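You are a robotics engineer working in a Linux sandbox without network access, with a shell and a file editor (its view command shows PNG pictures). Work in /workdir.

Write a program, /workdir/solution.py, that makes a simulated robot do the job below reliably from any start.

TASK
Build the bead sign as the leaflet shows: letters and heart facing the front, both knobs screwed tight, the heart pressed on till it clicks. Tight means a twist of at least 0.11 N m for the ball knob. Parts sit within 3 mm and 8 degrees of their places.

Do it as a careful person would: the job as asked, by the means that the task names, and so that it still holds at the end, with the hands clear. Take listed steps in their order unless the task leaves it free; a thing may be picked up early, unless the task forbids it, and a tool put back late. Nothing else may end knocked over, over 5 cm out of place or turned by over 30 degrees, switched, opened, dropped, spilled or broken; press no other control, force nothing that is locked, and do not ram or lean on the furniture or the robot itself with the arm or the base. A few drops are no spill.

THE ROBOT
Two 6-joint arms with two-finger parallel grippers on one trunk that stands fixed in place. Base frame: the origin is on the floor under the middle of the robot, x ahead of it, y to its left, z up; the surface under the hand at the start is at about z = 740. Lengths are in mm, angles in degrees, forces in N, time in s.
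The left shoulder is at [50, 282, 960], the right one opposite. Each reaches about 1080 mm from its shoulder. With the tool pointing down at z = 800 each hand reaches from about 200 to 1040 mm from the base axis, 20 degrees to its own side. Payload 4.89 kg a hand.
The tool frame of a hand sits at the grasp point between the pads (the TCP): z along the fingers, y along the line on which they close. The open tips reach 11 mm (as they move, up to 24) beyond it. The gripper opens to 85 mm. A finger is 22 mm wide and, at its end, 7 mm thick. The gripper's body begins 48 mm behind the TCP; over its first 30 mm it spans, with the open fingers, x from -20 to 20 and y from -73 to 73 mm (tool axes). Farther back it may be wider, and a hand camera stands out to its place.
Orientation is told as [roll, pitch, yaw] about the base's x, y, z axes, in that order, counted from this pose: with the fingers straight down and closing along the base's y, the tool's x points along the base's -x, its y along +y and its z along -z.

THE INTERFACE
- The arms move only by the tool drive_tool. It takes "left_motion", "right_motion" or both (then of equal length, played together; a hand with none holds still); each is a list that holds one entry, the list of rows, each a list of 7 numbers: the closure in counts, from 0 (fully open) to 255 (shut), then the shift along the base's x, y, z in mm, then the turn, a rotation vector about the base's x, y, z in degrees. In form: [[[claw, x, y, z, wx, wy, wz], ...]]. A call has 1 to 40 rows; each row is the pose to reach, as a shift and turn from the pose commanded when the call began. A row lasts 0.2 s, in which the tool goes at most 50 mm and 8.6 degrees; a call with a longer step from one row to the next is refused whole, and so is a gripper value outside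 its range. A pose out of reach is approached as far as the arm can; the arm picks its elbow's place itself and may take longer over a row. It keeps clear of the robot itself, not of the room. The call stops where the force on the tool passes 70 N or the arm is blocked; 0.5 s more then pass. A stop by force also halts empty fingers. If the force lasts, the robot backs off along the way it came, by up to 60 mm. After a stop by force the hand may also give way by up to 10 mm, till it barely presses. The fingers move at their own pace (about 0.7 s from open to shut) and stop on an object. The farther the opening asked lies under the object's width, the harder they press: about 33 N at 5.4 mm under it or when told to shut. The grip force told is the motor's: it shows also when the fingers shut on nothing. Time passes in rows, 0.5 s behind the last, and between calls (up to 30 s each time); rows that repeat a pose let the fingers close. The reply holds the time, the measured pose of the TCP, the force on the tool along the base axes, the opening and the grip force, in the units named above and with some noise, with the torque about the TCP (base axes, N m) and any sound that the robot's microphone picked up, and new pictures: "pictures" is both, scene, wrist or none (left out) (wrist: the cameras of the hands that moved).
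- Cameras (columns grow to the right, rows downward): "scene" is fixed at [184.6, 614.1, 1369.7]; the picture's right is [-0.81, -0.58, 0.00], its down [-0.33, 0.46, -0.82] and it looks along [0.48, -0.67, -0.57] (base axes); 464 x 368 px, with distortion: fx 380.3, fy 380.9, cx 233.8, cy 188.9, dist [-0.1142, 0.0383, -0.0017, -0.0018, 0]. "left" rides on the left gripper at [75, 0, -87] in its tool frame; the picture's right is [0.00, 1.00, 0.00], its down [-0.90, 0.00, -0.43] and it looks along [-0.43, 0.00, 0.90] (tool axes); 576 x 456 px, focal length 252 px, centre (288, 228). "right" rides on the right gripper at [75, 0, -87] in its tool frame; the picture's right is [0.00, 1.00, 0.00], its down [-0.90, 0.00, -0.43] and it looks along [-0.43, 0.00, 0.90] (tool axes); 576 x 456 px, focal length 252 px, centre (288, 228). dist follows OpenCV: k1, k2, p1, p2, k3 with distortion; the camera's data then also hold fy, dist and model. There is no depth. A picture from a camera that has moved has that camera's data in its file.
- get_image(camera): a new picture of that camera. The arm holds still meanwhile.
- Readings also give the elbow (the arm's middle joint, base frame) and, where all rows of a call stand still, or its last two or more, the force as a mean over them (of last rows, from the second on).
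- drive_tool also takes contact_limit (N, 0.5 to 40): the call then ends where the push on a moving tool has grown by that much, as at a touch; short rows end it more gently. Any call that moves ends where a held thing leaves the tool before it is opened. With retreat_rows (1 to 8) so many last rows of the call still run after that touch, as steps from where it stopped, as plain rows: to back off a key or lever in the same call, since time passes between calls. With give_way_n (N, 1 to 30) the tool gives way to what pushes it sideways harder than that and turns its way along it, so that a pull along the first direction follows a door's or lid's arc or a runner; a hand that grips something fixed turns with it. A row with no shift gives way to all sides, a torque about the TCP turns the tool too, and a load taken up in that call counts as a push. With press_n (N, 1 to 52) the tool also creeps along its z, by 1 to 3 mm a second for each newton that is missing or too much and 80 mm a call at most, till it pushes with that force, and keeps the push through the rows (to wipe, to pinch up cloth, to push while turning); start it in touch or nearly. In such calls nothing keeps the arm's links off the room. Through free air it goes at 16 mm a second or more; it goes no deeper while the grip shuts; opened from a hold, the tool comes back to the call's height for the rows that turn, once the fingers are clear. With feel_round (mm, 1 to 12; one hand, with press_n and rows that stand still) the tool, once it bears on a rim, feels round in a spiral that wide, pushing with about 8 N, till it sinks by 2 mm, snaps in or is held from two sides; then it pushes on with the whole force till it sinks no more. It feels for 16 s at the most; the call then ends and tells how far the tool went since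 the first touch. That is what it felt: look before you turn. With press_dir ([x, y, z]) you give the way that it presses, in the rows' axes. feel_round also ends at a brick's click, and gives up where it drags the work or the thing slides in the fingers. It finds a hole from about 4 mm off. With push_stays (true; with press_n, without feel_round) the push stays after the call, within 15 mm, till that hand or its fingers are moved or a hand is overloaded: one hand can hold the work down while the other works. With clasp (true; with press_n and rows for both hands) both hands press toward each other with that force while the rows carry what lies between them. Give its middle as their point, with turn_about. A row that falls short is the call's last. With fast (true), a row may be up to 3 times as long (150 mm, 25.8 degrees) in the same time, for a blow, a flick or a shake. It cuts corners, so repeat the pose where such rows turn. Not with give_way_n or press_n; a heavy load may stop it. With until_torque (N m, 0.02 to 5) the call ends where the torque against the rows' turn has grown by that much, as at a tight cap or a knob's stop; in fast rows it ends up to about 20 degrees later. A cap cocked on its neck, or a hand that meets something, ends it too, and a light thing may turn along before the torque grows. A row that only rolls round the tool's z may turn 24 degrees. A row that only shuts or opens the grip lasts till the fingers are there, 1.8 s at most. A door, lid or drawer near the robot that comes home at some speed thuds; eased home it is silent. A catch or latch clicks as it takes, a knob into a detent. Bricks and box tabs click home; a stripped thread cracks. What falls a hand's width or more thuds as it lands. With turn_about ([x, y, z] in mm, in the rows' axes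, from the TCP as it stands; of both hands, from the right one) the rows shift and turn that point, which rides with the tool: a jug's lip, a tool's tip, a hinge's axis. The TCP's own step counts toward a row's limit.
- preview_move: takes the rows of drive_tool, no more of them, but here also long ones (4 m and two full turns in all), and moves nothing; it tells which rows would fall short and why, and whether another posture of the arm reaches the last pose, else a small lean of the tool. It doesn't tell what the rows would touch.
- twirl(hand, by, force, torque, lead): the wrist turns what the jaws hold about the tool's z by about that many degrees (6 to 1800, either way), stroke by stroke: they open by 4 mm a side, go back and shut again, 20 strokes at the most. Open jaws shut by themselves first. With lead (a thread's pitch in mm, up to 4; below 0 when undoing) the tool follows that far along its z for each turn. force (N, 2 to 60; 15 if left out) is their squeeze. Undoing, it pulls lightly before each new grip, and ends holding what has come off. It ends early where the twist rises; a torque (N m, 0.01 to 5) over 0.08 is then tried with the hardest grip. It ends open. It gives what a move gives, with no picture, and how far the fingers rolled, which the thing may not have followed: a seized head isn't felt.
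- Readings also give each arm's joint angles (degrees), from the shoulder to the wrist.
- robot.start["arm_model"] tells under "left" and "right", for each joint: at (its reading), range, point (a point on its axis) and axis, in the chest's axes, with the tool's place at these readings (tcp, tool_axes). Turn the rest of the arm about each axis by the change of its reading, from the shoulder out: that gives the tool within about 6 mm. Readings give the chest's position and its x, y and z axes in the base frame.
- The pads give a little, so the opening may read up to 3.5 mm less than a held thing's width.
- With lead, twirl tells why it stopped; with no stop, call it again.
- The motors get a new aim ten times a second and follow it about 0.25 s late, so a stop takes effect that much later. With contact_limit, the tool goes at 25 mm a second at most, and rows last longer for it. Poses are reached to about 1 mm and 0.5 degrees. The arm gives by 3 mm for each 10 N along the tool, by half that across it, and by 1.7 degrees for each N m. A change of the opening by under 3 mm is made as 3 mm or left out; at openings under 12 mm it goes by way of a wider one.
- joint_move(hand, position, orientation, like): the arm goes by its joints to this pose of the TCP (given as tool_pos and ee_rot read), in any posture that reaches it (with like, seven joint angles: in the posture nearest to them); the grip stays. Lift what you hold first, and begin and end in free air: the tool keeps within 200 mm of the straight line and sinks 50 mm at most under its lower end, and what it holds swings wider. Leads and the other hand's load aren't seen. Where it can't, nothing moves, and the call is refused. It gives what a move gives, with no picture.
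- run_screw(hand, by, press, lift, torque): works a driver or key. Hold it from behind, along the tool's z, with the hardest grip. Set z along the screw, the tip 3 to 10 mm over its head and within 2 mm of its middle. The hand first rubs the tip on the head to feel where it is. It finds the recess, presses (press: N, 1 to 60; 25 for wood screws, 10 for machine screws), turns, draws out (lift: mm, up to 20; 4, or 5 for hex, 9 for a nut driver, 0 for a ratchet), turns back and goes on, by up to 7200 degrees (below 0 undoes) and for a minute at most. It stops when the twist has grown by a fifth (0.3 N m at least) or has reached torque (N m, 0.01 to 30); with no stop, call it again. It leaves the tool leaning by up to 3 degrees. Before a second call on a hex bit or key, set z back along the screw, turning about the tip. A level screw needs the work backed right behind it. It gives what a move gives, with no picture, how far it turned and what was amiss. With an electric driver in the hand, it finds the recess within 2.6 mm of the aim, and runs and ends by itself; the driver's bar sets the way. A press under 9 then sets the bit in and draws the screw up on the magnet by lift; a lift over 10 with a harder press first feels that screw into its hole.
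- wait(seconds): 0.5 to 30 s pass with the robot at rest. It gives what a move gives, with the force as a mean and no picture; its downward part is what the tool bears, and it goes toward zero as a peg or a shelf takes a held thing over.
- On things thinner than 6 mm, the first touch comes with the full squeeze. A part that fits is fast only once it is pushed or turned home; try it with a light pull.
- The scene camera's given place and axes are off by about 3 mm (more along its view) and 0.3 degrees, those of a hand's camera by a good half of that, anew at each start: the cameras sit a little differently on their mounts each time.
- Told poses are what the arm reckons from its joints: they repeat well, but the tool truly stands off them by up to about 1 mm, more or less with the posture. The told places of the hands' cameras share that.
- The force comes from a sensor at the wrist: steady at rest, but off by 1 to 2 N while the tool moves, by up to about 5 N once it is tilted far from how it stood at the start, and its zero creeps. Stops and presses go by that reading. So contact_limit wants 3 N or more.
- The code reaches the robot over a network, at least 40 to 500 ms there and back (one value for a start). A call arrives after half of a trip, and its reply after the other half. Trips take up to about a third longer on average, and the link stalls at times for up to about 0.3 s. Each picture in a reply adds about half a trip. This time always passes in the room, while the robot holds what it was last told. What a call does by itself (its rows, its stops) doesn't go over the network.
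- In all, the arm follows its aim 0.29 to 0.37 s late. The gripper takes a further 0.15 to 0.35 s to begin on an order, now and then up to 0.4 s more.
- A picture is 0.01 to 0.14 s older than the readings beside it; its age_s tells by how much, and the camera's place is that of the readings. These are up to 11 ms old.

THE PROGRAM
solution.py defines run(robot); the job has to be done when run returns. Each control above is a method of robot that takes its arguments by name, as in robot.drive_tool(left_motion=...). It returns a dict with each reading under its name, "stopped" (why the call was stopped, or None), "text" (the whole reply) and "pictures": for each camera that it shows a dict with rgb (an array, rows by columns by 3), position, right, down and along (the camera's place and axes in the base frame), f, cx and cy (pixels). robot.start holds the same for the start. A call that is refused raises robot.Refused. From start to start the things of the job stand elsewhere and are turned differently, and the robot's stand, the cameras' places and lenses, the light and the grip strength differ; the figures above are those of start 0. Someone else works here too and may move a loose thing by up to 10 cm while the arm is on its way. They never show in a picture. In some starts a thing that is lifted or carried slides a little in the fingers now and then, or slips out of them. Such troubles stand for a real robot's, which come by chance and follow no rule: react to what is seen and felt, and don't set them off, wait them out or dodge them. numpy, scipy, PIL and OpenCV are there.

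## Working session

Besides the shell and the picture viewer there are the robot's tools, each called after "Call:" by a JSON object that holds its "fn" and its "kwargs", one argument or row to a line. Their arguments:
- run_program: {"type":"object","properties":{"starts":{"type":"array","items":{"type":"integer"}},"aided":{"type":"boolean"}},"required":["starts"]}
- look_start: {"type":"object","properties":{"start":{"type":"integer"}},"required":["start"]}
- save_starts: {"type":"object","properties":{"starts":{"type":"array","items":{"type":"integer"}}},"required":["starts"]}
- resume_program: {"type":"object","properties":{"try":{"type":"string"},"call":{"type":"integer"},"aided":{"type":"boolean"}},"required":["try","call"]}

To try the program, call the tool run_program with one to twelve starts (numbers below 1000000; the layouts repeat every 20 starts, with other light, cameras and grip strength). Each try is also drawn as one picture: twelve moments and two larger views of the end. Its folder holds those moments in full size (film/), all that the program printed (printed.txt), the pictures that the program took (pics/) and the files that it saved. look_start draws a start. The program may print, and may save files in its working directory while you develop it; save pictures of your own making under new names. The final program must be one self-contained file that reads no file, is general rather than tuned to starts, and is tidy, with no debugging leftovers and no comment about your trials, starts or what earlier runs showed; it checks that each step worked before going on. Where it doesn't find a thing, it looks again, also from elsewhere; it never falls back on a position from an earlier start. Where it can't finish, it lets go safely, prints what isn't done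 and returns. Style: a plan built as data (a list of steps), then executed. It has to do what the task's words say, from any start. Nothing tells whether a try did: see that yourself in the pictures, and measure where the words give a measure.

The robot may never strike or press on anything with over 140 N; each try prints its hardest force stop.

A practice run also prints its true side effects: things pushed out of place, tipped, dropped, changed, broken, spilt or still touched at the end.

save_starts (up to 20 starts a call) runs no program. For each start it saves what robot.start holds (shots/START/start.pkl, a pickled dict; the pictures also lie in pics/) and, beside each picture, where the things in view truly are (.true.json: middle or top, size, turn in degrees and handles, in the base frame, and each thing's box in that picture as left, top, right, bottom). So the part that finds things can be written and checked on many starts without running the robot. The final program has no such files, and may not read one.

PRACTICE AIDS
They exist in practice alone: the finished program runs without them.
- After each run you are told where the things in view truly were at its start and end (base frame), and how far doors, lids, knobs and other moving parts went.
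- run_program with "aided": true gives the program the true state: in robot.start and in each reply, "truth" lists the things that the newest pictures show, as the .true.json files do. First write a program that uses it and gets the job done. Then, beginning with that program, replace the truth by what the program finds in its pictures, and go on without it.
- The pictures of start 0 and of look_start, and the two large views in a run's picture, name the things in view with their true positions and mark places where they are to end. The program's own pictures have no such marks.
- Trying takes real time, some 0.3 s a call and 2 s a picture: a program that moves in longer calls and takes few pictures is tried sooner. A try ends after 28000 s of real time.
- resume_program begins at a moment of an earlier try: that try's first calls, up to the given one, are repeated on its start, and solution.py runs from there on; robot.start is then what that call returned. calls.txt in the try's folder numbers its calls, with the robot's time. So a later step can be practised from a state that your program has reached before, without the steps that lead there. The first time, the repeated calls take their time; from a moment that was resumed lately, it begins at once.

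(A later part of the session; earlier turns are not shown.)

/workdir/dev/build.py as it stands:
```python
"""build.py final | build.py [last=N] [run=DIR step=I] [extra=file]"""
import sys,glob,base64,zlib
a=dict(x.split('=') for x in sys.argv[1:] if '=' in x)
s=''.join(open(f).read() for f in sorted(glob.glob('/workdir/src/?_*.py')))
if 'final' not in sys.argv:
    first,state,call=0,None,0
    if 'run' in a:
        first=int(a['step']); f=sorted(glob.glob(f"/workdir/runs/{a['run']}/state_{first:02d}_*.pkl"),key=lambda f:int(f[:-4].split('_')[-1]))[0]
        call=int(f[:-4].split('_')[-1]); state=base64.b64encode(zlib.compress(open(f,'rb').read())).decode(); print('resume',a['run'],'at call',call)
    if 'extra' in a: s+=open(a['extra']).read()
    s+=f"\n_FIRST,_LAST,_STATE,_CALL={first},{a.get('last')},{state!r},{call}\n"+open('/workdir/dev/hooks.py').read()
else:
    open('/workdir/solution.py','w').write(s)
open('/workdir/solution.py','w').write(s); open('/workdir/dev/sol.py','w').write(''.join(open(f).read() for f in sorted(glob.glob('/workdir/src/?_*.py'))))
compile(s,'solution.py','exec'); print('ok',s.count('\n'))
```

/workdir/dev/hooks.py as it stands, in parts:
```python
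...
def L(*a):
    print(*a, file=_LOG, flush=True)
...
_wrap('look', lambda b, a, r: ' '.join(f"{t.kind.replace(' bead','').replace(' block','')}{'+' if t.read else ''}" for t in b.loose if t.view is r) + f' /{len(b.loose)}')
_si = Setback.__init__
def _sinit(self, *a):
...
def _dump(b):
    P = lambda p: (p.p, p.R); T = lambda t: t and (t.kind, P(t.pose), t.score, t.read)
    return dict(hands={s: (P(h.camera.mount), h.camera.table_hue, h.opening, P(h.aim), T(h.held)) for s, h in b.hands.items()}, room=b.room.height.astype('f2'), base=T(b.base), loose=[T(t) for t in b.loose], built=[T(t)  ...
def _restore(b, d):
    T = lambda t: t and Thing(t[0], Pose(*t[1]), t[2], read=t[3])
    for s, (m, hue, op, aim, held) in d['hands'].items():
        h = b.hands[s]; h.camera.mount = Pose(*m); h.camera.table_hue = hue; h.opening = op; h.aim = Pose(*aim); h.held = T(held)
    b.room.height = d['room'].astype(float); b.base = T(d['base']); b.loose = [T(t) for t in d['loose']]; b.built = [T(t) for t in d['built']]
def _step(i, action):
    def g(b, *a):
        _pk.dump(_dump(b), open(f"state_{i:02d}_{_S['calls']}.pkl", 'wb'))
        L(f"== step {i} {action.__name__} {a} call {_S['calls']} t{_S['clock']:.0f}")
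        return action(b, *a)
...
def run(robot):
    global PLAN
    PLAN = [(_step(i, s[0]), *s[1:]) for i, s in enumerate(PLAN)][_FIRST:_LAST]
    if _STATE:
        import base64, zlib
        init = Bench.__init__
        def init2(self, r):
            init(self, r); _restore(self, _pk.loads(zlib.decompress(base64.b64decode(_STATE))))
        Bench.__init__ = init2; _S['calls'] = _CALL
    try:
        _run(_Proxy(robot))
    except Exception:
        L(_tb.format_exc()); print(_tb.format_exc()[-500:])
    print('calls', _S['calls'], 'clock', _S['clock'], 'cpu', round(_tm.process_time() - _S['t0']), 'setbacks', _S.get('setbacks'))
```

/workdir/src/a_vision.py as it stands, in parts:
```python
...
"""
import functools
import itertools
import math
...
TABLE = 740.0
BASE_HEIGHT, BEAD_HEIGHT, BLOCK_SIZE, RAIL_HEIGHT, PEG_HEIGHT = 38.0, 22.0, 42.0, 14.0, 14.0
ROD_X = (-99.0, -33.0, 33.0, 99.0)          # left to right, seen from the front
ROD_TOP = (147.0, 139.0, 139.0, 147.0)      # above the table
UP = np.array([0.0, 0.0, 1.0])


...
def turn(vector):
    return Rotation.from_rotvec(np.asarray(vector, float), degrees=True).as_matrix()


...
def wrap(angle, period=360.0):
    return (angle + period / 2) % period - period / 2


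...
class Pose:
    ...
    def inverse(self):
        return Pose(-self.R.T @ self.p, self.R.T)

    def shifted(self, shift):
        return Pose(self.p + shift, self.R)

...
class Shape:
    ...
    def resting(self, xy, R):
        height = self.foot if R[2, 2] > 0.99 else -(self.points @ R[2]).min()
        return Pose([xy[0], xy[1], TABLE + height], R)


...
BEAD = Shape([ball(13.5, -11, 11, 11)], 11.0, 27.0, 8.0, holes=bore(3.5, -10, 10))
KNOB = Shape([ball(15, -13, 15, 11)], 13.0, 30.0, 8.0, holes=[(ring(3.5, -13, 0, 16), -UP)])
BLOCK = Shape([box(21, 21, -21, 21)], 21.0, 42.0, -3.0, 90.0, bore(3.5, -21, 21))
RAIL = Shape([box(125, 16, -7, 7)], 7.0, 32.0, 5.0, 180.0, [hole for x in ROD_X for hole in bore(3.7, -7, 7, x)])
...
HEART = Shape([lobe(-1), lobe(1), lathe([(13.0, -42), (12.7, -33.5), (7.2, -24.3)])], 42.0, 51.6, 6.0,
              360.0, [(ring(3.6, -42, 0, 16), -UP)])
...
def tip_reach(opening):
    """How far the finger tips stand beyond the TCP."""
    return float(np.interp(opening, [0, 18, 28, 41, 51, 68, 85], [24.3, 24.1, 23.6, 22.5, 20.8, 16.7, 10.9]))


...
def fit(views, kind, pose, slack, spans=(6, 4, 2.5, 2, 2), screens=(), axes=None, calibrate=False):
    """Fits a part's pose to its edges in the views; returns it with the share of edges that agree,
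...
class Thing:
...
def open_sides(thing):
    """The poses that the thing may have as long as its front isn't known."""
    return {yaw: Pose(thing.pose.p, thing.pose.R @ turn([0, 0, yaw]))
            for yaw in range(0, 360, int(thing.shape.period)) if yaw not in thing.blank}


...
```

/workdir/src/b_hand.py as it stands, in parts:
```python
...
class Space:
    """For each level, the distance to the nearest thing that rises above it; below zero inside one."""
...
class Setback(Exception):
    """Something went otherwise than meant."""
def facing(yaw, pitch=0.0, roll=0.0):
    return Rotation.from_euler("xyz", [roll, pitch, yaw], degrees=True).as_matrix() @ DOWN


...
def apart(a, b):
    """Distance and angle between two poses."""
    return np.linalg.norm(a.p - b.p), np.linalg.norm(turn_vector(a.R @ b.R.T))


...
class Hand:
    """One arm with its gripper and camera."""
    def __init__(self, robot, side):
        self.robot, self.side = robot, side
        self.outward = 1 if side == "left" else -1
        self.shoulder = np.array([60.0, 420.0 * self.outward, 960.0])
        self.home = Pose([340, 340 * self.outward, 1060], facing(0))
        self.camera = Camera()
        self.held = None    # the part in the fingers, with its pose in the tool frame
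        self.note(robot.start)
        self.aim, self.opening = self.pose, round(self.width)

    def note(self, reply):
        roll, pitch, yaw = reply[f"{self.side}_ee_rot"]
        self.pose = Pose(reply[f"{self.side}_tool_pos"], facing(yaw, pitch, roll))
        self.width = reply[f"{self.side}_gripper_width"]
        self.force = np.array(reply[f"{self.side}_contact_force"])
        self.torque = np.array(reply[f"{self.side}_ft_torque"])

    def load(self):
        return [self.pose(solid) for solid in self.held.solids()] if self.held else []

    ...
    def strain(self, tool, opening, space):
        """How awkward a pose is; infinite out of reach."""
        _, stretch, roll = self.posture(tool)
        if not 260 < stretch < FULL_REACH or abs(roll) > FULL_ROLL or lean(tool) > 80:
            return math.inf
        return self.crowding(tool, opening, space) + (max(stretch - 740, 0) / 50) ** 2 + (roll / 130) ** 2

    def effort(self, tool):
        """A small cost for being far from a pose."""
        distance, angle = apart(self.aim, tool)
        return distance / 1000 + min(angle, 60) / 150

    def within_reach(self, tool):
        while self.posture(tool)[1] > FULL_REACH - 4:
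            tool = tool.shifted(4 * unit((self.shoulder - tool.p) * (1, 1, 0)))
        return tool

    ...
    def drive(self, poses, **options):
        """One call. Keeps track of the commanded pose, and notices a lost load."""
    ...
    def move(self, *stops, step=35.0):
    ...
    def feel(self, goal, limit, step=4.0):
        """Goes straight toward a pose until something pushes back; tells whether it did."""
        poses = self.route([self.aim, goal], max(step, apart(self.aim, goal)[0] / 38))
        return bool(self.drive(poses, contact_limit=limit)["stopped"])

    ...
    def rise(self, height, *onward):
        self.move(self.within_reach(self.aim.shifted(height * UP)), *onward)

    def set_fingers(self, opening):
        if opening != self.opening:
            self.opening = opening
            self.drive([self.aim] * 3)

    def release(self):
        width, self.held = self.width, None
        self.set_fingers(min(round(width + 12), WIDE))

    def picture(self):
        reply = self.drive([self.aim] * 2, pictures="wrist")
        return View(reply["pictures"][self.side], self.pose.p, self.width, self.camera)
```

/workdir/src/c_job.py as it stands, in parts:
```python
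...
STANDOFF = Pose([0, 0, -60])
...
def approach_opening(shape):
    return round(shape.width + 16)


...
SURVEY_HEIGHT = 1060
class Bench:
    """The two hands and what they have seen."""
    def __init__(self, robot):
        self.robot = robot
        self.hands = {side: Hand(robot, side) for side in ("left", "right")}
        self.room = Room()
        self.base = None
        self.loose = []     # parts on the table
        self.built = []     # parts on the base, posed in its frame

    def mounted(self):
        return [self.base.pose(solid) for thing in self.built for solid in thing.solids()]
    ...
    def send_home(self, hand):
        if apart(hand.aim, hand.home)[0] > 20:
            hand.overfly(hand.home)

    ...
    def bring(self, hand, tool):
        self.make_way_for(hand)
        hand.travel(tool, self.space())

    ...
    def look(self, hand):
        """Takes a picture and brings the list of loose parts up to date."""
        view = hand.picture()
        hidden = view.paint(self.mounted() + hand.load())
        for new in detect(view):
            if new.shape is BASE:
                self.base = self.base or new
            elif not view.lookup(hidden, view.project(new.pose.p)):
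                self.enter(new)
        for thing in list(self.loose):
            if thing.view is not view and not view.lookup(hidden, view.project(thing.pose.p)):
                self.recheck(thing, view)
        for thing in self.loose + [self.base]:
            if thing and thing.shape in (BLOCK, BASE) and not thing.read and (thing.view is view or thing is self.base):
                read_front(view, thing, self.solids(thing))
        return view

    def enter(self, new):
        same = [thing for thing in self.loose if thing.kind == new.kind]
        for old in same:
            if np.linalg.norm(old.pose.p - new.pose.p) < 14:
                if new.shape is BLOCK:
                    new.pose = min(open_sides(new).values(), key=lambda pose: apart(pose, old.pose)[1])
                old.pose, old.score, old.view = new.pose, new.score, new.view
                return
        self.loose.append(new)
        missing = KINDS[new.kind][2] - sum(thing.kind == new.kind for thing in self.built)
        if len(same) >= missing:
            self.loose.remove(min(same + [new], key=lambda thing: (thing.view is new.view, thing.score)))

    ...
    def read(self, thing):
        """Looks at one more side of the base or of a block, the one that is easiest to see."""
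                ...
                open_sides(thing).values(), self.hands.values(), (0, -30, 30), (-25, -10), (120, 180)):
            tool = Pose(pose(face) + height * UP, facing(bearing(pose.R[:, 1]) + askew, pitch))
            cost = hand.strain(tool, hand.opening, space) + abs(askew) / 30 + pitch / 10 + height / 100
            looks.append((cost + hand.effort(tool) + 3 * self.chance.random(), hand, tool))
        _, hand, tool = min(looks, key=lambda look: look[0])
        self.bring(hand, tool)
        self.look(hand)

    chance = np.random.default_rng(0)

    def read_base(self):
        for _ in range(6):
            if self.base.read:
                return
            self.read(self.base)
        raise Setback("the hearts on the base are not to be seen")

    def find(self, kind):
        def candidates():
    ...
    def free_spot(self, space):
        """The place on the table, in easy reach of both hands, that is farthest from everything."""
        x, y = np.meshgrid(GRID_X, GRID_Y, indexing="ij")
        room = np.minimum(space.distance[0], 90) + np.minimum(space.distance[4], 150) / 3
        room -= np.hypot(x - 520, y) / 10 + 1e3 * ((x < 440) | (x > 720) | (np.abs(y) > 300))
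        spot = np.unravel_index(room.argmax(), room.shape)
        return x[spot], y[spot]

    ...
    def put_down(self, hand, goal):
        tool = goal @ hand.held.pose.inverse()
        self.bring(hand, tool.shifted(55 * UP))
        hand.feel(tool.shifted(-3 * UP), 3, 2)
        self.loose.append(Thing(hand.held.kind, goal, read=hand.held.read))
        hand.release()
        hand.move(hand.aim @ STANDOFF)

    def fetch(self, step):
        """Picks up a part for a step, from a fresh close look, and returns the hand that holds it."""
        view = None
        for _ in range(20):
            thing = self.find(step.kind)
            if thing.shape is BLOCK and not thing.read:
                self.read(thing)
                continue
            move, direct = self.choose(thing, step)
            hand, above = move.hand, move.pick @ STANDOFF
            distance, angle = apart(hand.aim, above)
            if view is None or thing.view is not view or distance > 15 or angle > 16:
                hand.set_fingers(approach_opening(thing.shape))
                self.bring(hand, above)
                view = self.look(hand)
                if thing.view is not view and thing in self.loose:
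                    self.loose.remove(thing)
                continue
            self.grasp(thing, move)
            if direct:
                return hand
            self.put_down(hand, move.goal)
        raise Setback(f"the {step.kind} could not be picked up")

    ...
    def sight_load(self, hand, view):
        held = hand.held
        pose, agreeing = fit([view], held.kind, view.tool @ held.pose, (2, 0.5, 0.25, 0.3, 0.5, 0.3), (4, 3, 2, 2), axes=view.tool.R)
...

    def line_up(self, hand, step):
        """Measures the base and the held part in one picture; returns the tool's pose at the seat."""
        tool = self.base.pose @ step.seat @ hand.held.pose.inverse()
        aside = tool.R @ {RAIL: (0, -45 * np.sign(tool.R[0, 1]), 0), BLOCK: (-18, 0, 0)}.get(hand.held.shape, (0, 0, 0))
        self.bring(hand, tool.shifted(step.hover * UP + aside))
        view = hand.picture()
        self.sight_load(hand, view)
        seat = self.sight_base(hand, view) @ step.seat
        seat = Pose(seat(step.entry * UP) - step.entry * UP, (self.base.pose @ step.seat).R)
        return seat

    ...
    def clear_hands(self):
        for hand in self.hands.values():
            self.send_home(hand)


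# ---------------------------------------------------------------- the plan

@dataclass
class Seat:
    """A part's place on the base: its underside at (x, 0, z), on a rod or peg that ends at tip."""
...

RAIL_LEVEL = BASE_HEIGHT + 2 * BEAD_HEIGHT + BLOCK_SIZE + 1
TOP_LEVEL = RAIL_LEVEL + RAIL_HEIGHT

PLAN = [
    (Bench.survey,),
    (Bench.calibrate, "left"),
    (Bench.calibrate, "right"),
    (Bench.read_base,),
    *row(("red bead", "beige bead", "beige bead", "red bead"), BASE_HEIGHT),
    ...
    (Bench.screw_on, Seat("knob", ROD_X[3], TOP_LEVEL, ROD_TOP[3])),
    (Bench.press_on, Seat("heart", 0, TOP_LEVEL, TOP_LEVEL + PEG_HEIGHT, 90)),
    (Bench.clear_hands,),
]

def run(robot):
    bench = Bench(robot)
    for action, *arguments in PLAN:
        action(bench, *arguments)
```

View /workdir/v/a.png

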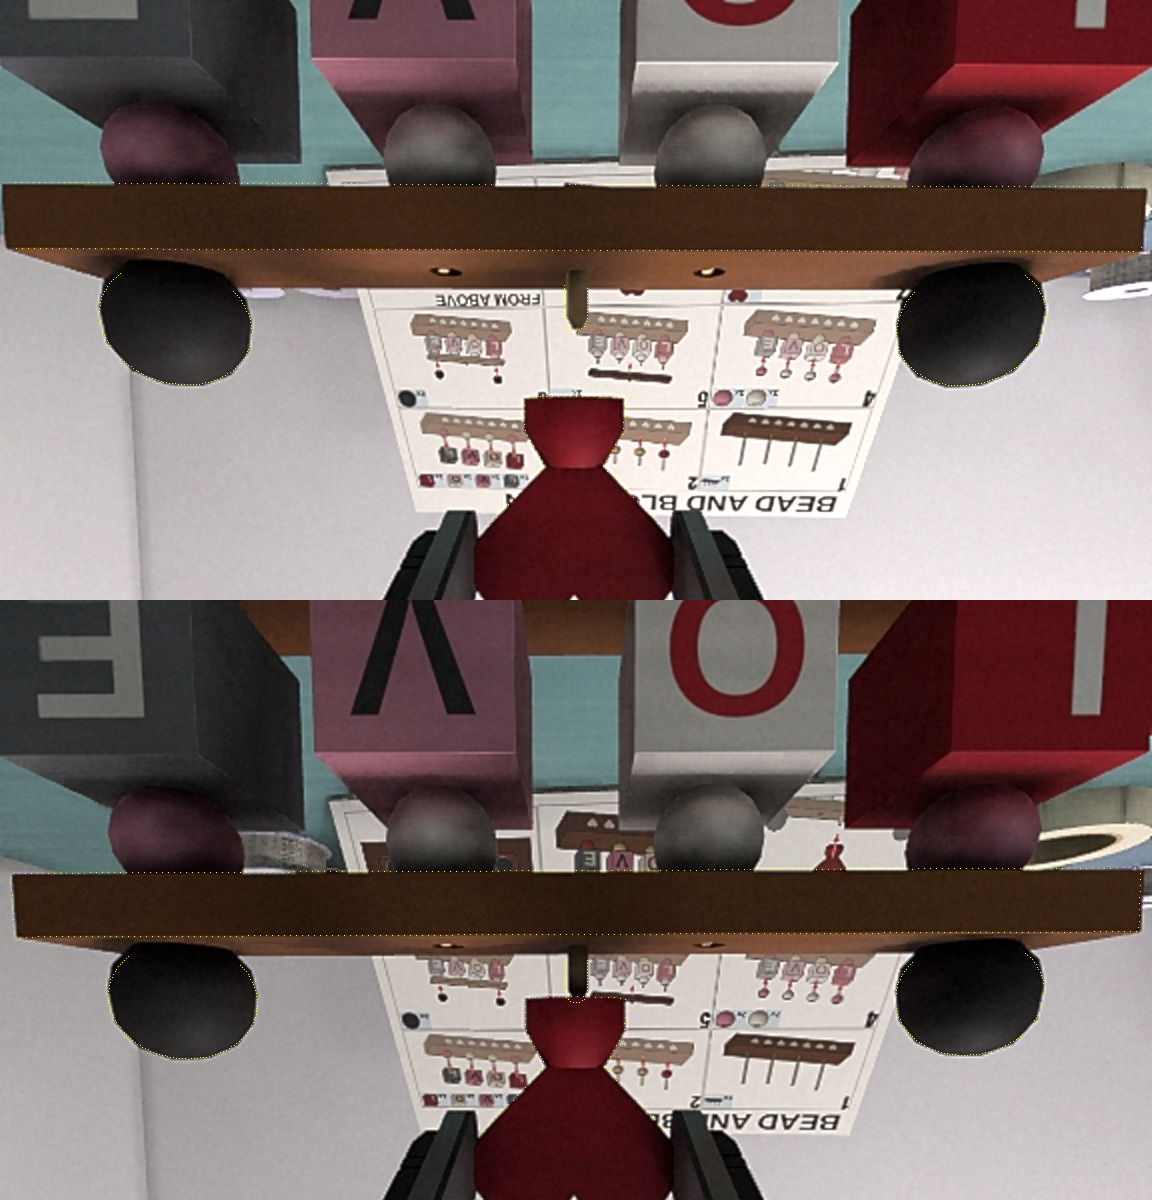

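```bash
cd /workdir && python3 - <<'E'
p='/workdir/src/b_hand.py'; s=open(p).read()
s=s.replace('''        self.held = None    # the part in the fingers, with its pose in the tool frame
''','''        self.held = None    # the part in the fingers, with its pose in the tool frame
        self.heard = ""
''')
s=s.replace('''        self.torque = np.array(reply[f"{self.side}_ft_torque"])
''','''        self.heard += str(reply.get("heard") or "")
''')
s=s.replace('''    def picture(self):''','''    def twirl(self, by, torque):
        """Turns a knob along its thread; returns how far, and why it stopped."""
        self.held = None
        reply = self.robot.twirl(hand=self.side, by=by, torque=torque, lead=math.copysign(THREAD_PITCH, by))
        self.note(reply)
        self.aim, self.opening = self.pose, round(self.width)
        return abs(reply.get("fingers rolled", 0.0)), reply["stopped"] or ""

    def clicked(self):
        return "snap" in self.heard or "click" in self.heard

    def picture(self):''')
open(p,'w').write(s)

p='/workdir/src/a_vision.py'; s=open(p).read()
s=s.replace('''UP = np.array([0.0, 0.0, 1.0])
''','''RAIL_LEVEL = BASE_HEIGHT + 2 * BEAD_HEIGHT + BLOCK_SIZE + 1
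TOP_LEVEL = RAIL_LEVEL + RAIL_HEIGHT
THREAD_PITCH, KNOB_TORQUE = 1.0, 0.2        # mm, N m
UP = np.array([0.0, 0.0, 1.0])
''',1)
open(p,'w').write(s)

p='/workdir/src/c_job.py'; s=open(p).read()
s=s.replace('''        self.built = []     # parts on the base, posed in its frame
''','''        self.built = []     # parts on the base, posed in its frame
        self.chance = np.random.default_rng(0)
''').replace('''    chance = np.random.default_rng(0)

''','')
s=s.replace('''                self.base = self.base or new
''','''                self.enter_base(new)
''')
s=s.replace('''    def enter(self, new):''','''    def enter_base(self, new):
        if not self.base:
            self.base = new
        elif np.linalg.norm(new.pose.p - self.base.pose.p) > 8 or abs(wrap(new.pose.yaw - self.base.pose.yaw, 180)) > 4:
            self.base.pose = min(open_sides(new).values(), key=lambda pose: apart(pose, self.base.pose)[1])
        self.base.view = new.view

    def enter(self, new):''')
s=s.replace('''        view = None
        for _ in range(20):
''','''        for hand in self.hands.values():
            if hand.held and hand.held.kind == step.kind:
                return hand
        view = None
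        for _ in range(20):
''')
a=s.index('    def line_up(self'); b=s.index('# ---------------------------------------------------------------- the plan')
s=s[:a]+'''    def sight_crown(self, hand, view):
        """The base's pose as told by the rail, its peg and the knobs, seen from the side."""
        rail = Pose([0, 0, RAIL_LEVEL + RAIL.foot])
        pose, agreeing = fit([view], "crown", self.base.pose @ rail, (2, 2, 1.5, 0.1, 0.1, 0.7), screens=hand.load())
        if agreeing < 0.3:
            raise Setback("the rail is not where it was")
        return pose @ rail.inverse()

    def line_up(self, hand, step):
        """Measures the base and the held part in one picture; returns the part's seat."""
        shape = hand.held.shape
        tool = self.base.pose @ step.seat @ hand.held.pose.inverse()
        aside = {RAIL: (0, -45 * np.sign(tool.R[0, 1]), 0), BLOCK: (-18, 0, 0)}.get(shape, (0, 0, 0))
        self.bring(hand, tool.shifted(step.hover * UP + tool.R @ aside))
        view = hand.picture()
        self.sight_load(hand, view)
        seat = (self.sight_crown if shape is HEART else self.sight_base)(hand, view) @ step.seat
        return Pose(seat(step.entry * UP) - step.entry * UP, (self.base.pose @ step.seat).R)

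    def tap(self, hand, tool, entry, depth):
        """Lowers the held part gently from above a tip; returns how far it went on."""
        hand.move(tool.shifted((entry + 4) * UP))
        hand.feel(tool.shifted((entry - depth - 2.5) * UP), 4, 1.5)
        return tool.p[2] + entry - hand.pose.p[2]

    def engage(self, hand, seat, entry, depth):
        """Taps the held part on the tips below it, at the likeliest place each time, till it goes on by depth.

        Returns the tool's pose at the seat as found.
        """
        held = hand.held
        play = {BEAD: 1.4, HEART: 2.0}.get(held.shape, 1.0)
        holes = np.array([(x, 0, -held.shape.foot) for x in (ROD_X[::3] if held.shape is RAIL else [0])])
        errors = play * self.chance.standard_t(4, (2000, 3)) * (0.7, 0.7, 0.2 if held.shape is RAIL else 0)
        errors[0] = 0
        guesses = [Pose(seat.p + (x, y, 0), turn([0, 0, twist]) @ seat.R) for x, y, twist in errors]
        spots = np.array([guess(holes)[:, :2] for guess in guesses])
        fits = np.linalg.norm(spots[:400, None] - spots, axis=3).max(axis=2) < 0.6 * play
        belief, best = np.ones(len(spots)), 0
        for _ in range(16):
            tool = guesses[best] @ held.pose.inverse()
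            sunk = self.tap(hand, tool, entry, depth)
            if sunk > depth:
                return tool
            miss = np.linalg.norm(spots - (hand.pose @ held.pose)(holes)[:, :2], axis=2).max(axis=1) / play
            belief *= np.interp(miss, (0.3, 0.7, 1.2, 1.6), (0.1, 1, 1, 0.05) if sunk > 4 else (0.02, 0.1, 0.8, 1))
            best = (fits @ belief).argmax()
            hand.rise(sunk + 2)
        raise Setback(f"the {held.kind} would not go on")

    def check_seated(self, hand, step):
        view = self.look(hand)
        seat = (self.sight_crown if step.kind == "heart" else self.sight_base)(hand, view) @ step.seat
        pose, agreeing = fit([view], step.kind, seat, (1, 1, 5, 0.3, 0.3, 5))
        if agreeing < 0.35 or apart(pose, seat)[0] > 5:
            raise Setback(f"the {step.kind} is not in its place")
        self.built.append(Thing(step.kind, step.seat))

    def thread(self, step):
        """Slides a bead, a block or the rail down its rods as far as the hand can follow."""
        hand = self.fetch(step)
        tool = self.engage(hand, self.line_up(hand, step), step.entry, 11)
        palm_clear = TABLE + step.tip - 43 - tool.p[2]
        end = tool.shifted(max(palm_clear, -1) * UP)
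        for _ in range(5):
            if not hand.feel(end, 6) or hand.pose.p[2] < end.p[2] + 3.5:
                break
            end = end.shifted((hand.pose.p - end.p + 0.2 * hand.force) * (1, 1, 0))
        hand.release()
        hand.move(tool.shifted(step.hover * UP))
        self.check_seated(hand, step)

    def screw_on(self, step):
        """A knob drops only a little onto its rod, so the tip's height is first felt beside the hole."""
        hand = self.fetch(step)
        seat = self.line_up(hand, step)
        beside = seat @ hand.held.pose.inverse() @ Pose([0, 4.5, 0])
        entry = step.entry - self.tap(hand, beside, step.entry, 3)
        hand.rise(3)
        tool = self.engage(hand, seat, entry, 1.3)
        turned, stop = 0.0, ""
        while turned < 3600 and not stop:
            more, stop = hand.twirl(1440, KNOB_TORQUE)
            turned += max(more, 360)
            hand.move(Pose([*tool.p[:2], hand.aim.p[2]], facing(hand.aim.yaw + 180)))
        hand.set_fingers(approach_opening(KNOB))
        hand.rise(40)
        if "torque" not in stop or turned < 1000:
            raise Setback(f"the knob did not come tight: {stop}")
        self.built.append(Thing(step.kind, step.seat))

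    def set_on(self, step):
        """Sets the heart on its peg. A hard push would slide the fingers down its lobes, and pull it off."""
        hand = self.fetch(step)
        seat, hand.heard = self.line_up(hand, step), ""
        tool = self.engage(hand, seat, step.entry, 8)
        if not hand.clicked():
            hand.feel(tool.shifted(-2 * UP), 6, 0.7)
        self.heart_home = hand.clicked()
        hand.release()
        hand.move(hand.aim @ STANDOFF)
        self.check_seated(hand, step)

    def press_home(self, step):
        """Presses on the heart from above, a finger on each lobe, harder and harder till it clicks."""
        if self.heart_home:
            return
        opening, space = 17, Space(self.room)
        top = self.base.pose @ step.seat @ Pose((14 + tip_reach(opening)) * UP)
        hand, tool = min(((hand, Pose(top.p, facing(top.yaw + spin)))
                          for hand in self.hands.values() for spin in (0, 180)),
                         key=lambda way: way[0].strain(way[1], opening, space) + way[0].effort(way[1]))
        self.bring(hand, tool.shifted(50 * UP))
        hand.set_fingers(opening)
        hand.move(tool.shifted(8 * UP))
        hand.heard = ""
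        if hand.feel(tool.shifted(-4 * UP), 3, 1.5):
            for force in (15, 25, 38, 52):
                if not hand.clicked():
                    hand.drive([hand.aim] * 5, press_n=force)
        self.heart_home = hand.clicked()
        hand.rise(50)
        if not self.heart_home:
            raise Setback("the heart did not click")

    def clear_hands(self):
        for hand in self.hands.values():
            self.send_home(hand)

    # ---- after a setback

    def set_aside(self, hand):
        spot = self.free_spot(self.space())
        now = hand.aim @ hand.held.pose
        self.put_down(hand, hand.held.shape.resting(spot, now.R))

    def recover(self, attempt):
        """Backs the hands off, and looks whether the base has moved."""
        for hand in self.hands.values():
            hand.rise(max(TABLE + 240 - hand.aim.p[2], 0))
            if hand.held and attempt % 2 == 0:
                self.set_aside(hand)
        if self.base:
            self.base.view = None
            hand = max(self.hands.values(), key=lambda hand: apart(hand.aim, hand.home)[0])
            self.bring(hand, hand.within_reach(Pose([*self.base.pose.p[:2], SURVEY_HEIGHT], facing(0, 10))))
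            self.look(hand)

    def let_go(self):
        for hand in self.hands.values():
            for action in (self.set_aside, self.send_home):
                if hand.held or action == self.send_home:
                    with contextlib.suppress(Setback, self.robot.Refused):
                        action(hand)


'''+s[b:]
s=s.replace('''RAIL_LEVEL = BASE_HEIGHT + 2 * BEAD_HEIGHT + BLOCK_SIZE + 1
TOP_LEVEL = RAIL_LEVEL + RAIL_HEIGHT

''','''HEART_SEAT = Seat("heart", 0, TOP_LEVEL, TOP_LEVEL + PEG_HEIGHT, 90)

''').replace('''    (Bench.press_on, Seat("heart", 0, TOP_LEVEL, TOP_LEVEL + PEG_HEIGHT, 90)),
''','''    (Bench.set_on, HEART_SEAT),
    (Bench.press_home, HEART_SEAT),
''').replace('''        self.chance = np.random''','''        self.heart_home = False
        self.chance = np.random''')
a=s.index('def run(robot):')
s=s[:a]+'''ATTEMPTS = 5


def carry_out(bench, action, *arguments):
    """Tries a step a few times; tells whether it worked."""
    for attempt in range(ATTEMPTS):
        try:
            if attempt:
                bench.recover(attempt)
            action(bench, *arguments)
            return True
        except (Setback, bench.robot.Refused) as trouble:
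            print(f"Setback: {trouble}")
    return False


def describe(action, *arguments):
    return " ".join([action.__name__.replace("_", " "), *(getattr(what, "kind", what) for what in arguments)])


def run(robot):
    bench = Bench(robot)
    for number, step in enumerate(PLAN):
        if not carry_out(bench, *step):
            bench.let_go()
            print("Not done:", "; ".join(describe(*rest) for rest in PLAN[number:]))
            return
    print("The sign is built.")
'''
open(p,'w').write(s)
p='/workdir/src/a_vision.py'; s=open(p).read()
s=s.replace('import functools\n','import contextlib\nimport functools\n'); open(p,'w').write(s)

p='/workdir/dev/hooks.py'; s=open(p).read()
s=s.replace('''_si = Setback.__init__''','''_NM={'sign base':'base','top rail':'rail','ball knob':'knob','red letter block':'L block','white letter block':'O block','pink letter block':'V block','grey letter block':'E block','heart topper':'heart'}
def _true(kind, p):
    c = [t for t in _S.get('tr') or [] if _NM.get(t['name'], t['name'].replace(' sign', '')) == kind]
    return min(c, key=lambda t: np.linalg.norm(t['centre'] - p), default=None)
_sl = Bench.sight_load
def _sight_load(self, hand, view):
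    w = view.tool @ hand.held.pose; c = w({'rail': (0, 0, 7), 'heart': (0, 0, -14), 'knob': (0, 0, 1)}.get(hand.held.kind, (0, 0, 0))); t = _true(hand.held.kind, c)
    if t: L(f"   TRUE held {hand.held.kind} d{np.round((t['centre'] - c) @ view.tool.R, 1).tolist()} tilt {t['tilt']} yaw {t['yaw']} w{hand.width}")
    return _sl(self, hand, view)
Bench.sight_load = _sight_load
_tap = Bench.tap
def _tp(self, hand, tool, entry, depth):
    r = _tap(self, hand, tool, entry, depth); L(f'   TAP {hand.held.kind} {(hand.pose @ hand.held.pose).p[:2]} sunk {r:.1f}'); _S['taps'] = _S.get('taps', 0) + 1
    return r
Bench.tap = _tp
_si = Setback.__init__''')
s=s.replace("return dict(hands=","return dict(hh=b.heart_home, hands=").replace("    b.room.height = d['room']","    b.heart_home = d.get('hh', False); b.room.height = d['room']")
s=s.replace("        L(_tb.format_exc()); print(_tb.format_exc()[-500:])","        L(_tb.format_exc()); print(_tb.format_exc()[-300:])")
s=s.replace("'cpu', round(_tm.process_time() - _S['t0']), 'setbacks', _S.get('setbacks'))","'cpu', round(_tm.process_time() - _S['t0']), 'taps', _S.get('taps'))")
s=s.replace("""        _pk.dump(_dump(b), open(f"state_""","""        _S['b'] = b
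        _pk.dump(_dump(b), open(f"state_""")
open(p,'w').write(s)
E
cat > dev/x4.py <<'E'

_feel=Hand.feel
def _f(self,goal,limit,step=4.0):
    if step==0.7: return False
    return _feel(self,goal,limit,step)
Hand.feel=_f
def _fix(self):
    self.built += [Thing('knob', Seat('knob',99,139,147).seat)]
    self.loose = [t for t in self.loose if t.kind!='knob']
    for h in self.hands.values():
        h.aim=h.pose; h.opening=round(h.width)
PLAN.insert(19,(_fix,))
E
python3 dev/build.py run=015_start0 step=19 extra=dev/x4.py
```

```text
resume 015_start0 at call 334
ok 1507
```

Call:
{"fn": "resume_program", "kwargs": {
  "try": "runs/015_start0",
  "call": 334,
  "aided": true
}}

```text
start 0: the program ran to its end; ended at 1202 s after 38 calls; force stops 0; side effects: none; picture: runs/018_start0/film.png
truly, at the start (base frame, mm): sign base middle [659.0, -60.0, 814.0], turned -90.0 degrees; red sign bead middle [572.0, -257.0, 751.0], turned -72.0 degrees; beige sign bead middle [644.0, -390.0, 751.0], turned -125.0 degrees; beige sign bead middle [766.0, -271.0, 751.0], turned -108.0 degrees; red sign bead middle [568.0, -182.0, 751.0], turned -107.0 degrees; pink sign bead middle [488.0, -371.0, 751.0], turned -81.0 degrees; white sign bead middle [645.0, -248.0, 751.0], turned -95.0 degrees; white sign bead middle [683.0, -332.0, 751.0], turned -73.0 degrees; pink sign bead middle [575.0, -316.0, 751.0], turned -127.0 degrees; red letter block middle [512.0, 55.0, 761.0], turned 169.0 degrees; white letter block middle [782.0, -72.0, 761.0], turned 121.0 degrees; pink letter block middle [528.0, 236.0, 761.0], turned 140.0 degrees; grey letter block middle [831.0, 256.0, 761.0], turned -133.0 degrees; top rail middle [517.0, -175.0, 754.0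], turned 88.0 degrees; ball knob middle [771.0, -192.0, 754.0], turned -107.0 degrees; ball knob middle [803.0, -330.0, 754.0], turned -159.0 degrees
truly, at the end (base frame, mm): sign base middle [659.0, -59.0, 814.0], turned -90.0 degrees; beige sign bead middle [659.0, -26.0, 789.0], turned -16.0 degrees; red sign bead middle [659.0, 40.0, 789.0], turned -11.0 degrees; white sign bead middle [659.0, -26.0, 853.0], turned -81.0 degrees; pink sign bead middle [659.0, 39.0, 854.0], turned -35.0 degrees; red letter block middle [660.0, 40.0, 821.0], turned -90.0 degrees; white letter block middle [659.0, -26.0, 821.0], turned -90.0 degrees; pink letter block middle [659.0, -93.0, 821.0], turned -90.0 degrees; top rail middle [659.0, -59.0, 879.0], turned 90.0 degrees; ball knob middle [659.0, 40.0, 893.0], turned -80.0 degrees; heart topper middle [659.0, -59.0, 907.0], turned 90.0 degrees; pink silk rose middle [591.0, 535.0, 760.0], turned -27.0 degrees
The sign is built.
calls 372 clock 1202.1 cpu 3 taps 1
```

```bash
cd /workdir
sed -n '/line_up/,$p' runs/018_start0/log.txt | sed -e 's/the force on the tool changed.*//' | cut -c1-190
```

```text
  line_up [658.9 -58.8 921.3] r[0.  0.  0.1] held [-4.3  0.1 17.8] r[ 179.6  -68.3 -179.4]
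   #362 t1180 drive r n2  p[641.  -58.7 941.5] r[ -0.8 -68.6   0.9] F[0.9 0.4 0.5] Tz-0.070 w51.5 
   #363 t1183 drive r n10 {'contact_limit': 4} p[641.  -58.7 927.5] r[ -0.8 -68.6   0.9] F[1.1 0.9 0.1] Tz-0.120 w51.5 
   TAP heart [659.1 -58.5] sunk 10.4
   #364 t1185 drive r n3  p[641.1 -58.7 927.6] r[ -1.6 -68.2   1.6] F[1.  0.9 0.6] Tz-0.130 w64.4 
   #365 t1186 drive r n3  p[585.5 -59.9 949.4] r[ -1.6 -68.2   1.6] F[ 1.3  0.6 -0.3] Tz-0.120 w64.4 
   #366 t1187 drive r n2 {'pictures': 'wrist'} p[585.5 -59.8 949.4] r[ -1.6 -68.2   1.6] F[ 1.1  0.6 -0.1] Tz-0.110 w64.4 
   view 4
  look  /0
   fit[sight_crown] crown v4 ag 0.74 d[-0.97, -0.15, 0.33] w[-0.13, -0.07, 0.29] -> [659.3 -59.7 872.3] r[  0.1  -0.1 -89.6]
   fit[check_seated] heart v4 ag 0.78 d[-0.14, 1.17, 1.53] w[0.05, 0.01, -2.32] -> [659.  -58.5 922.9] r[-0.1 -0.1 -1.9]
== step 21 press_home (Seat(kind='heart', x=0, z=139.0, tip=153.0, yaw=90),) call 366 t1187
   #367 t1191 drive r n15  p[ 659.8  -59.6 1009. ] r[0.1 0.  0.1] F[-0.3  0.5 -0.2] Tz-0.020 w64.4 
   #368 t1193 drive r n3  p[ 659.7  -59.5 1009.1] r[0.1 0.  0.1] F[-0.2  0.3 -0.4] Tz-0.020 w17.2 
   #369 t1195 drive r n3  p[659.9 -59.4 967.2] r[0.1 0.  0.1] F[-0.2  0.4 -0.2] Tz-0.010 w17.2 
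   #370 t1197 drive r n9 {'contact_limit': 3} p[660.2 -59.6 960.2] r[0.1 0.  0.1] F[-0.3  0.5  0. ] Tz-0.010 w17.2 heard: snap | stopped in row 8 (right hand): 
   #371 t1198 drive r n3  p[ 659.9  -59.7 1010.9] r[0.1 0.  0.1] F[ 0.1  0.  -1.1] Tz-0.030 w17.2 
== step 22 clear_hands () call 371 t1198
   #372 t1202 drive r n16  p[ 339.9 -339.3 1059.7] r[0.1 0.  0.1] F[ 0.3  0.4 -0.7] Tz-0.030 w17.2 
```

```bash
cd /workdir && python3 dev/build.py
```

```text
ok 1495
```

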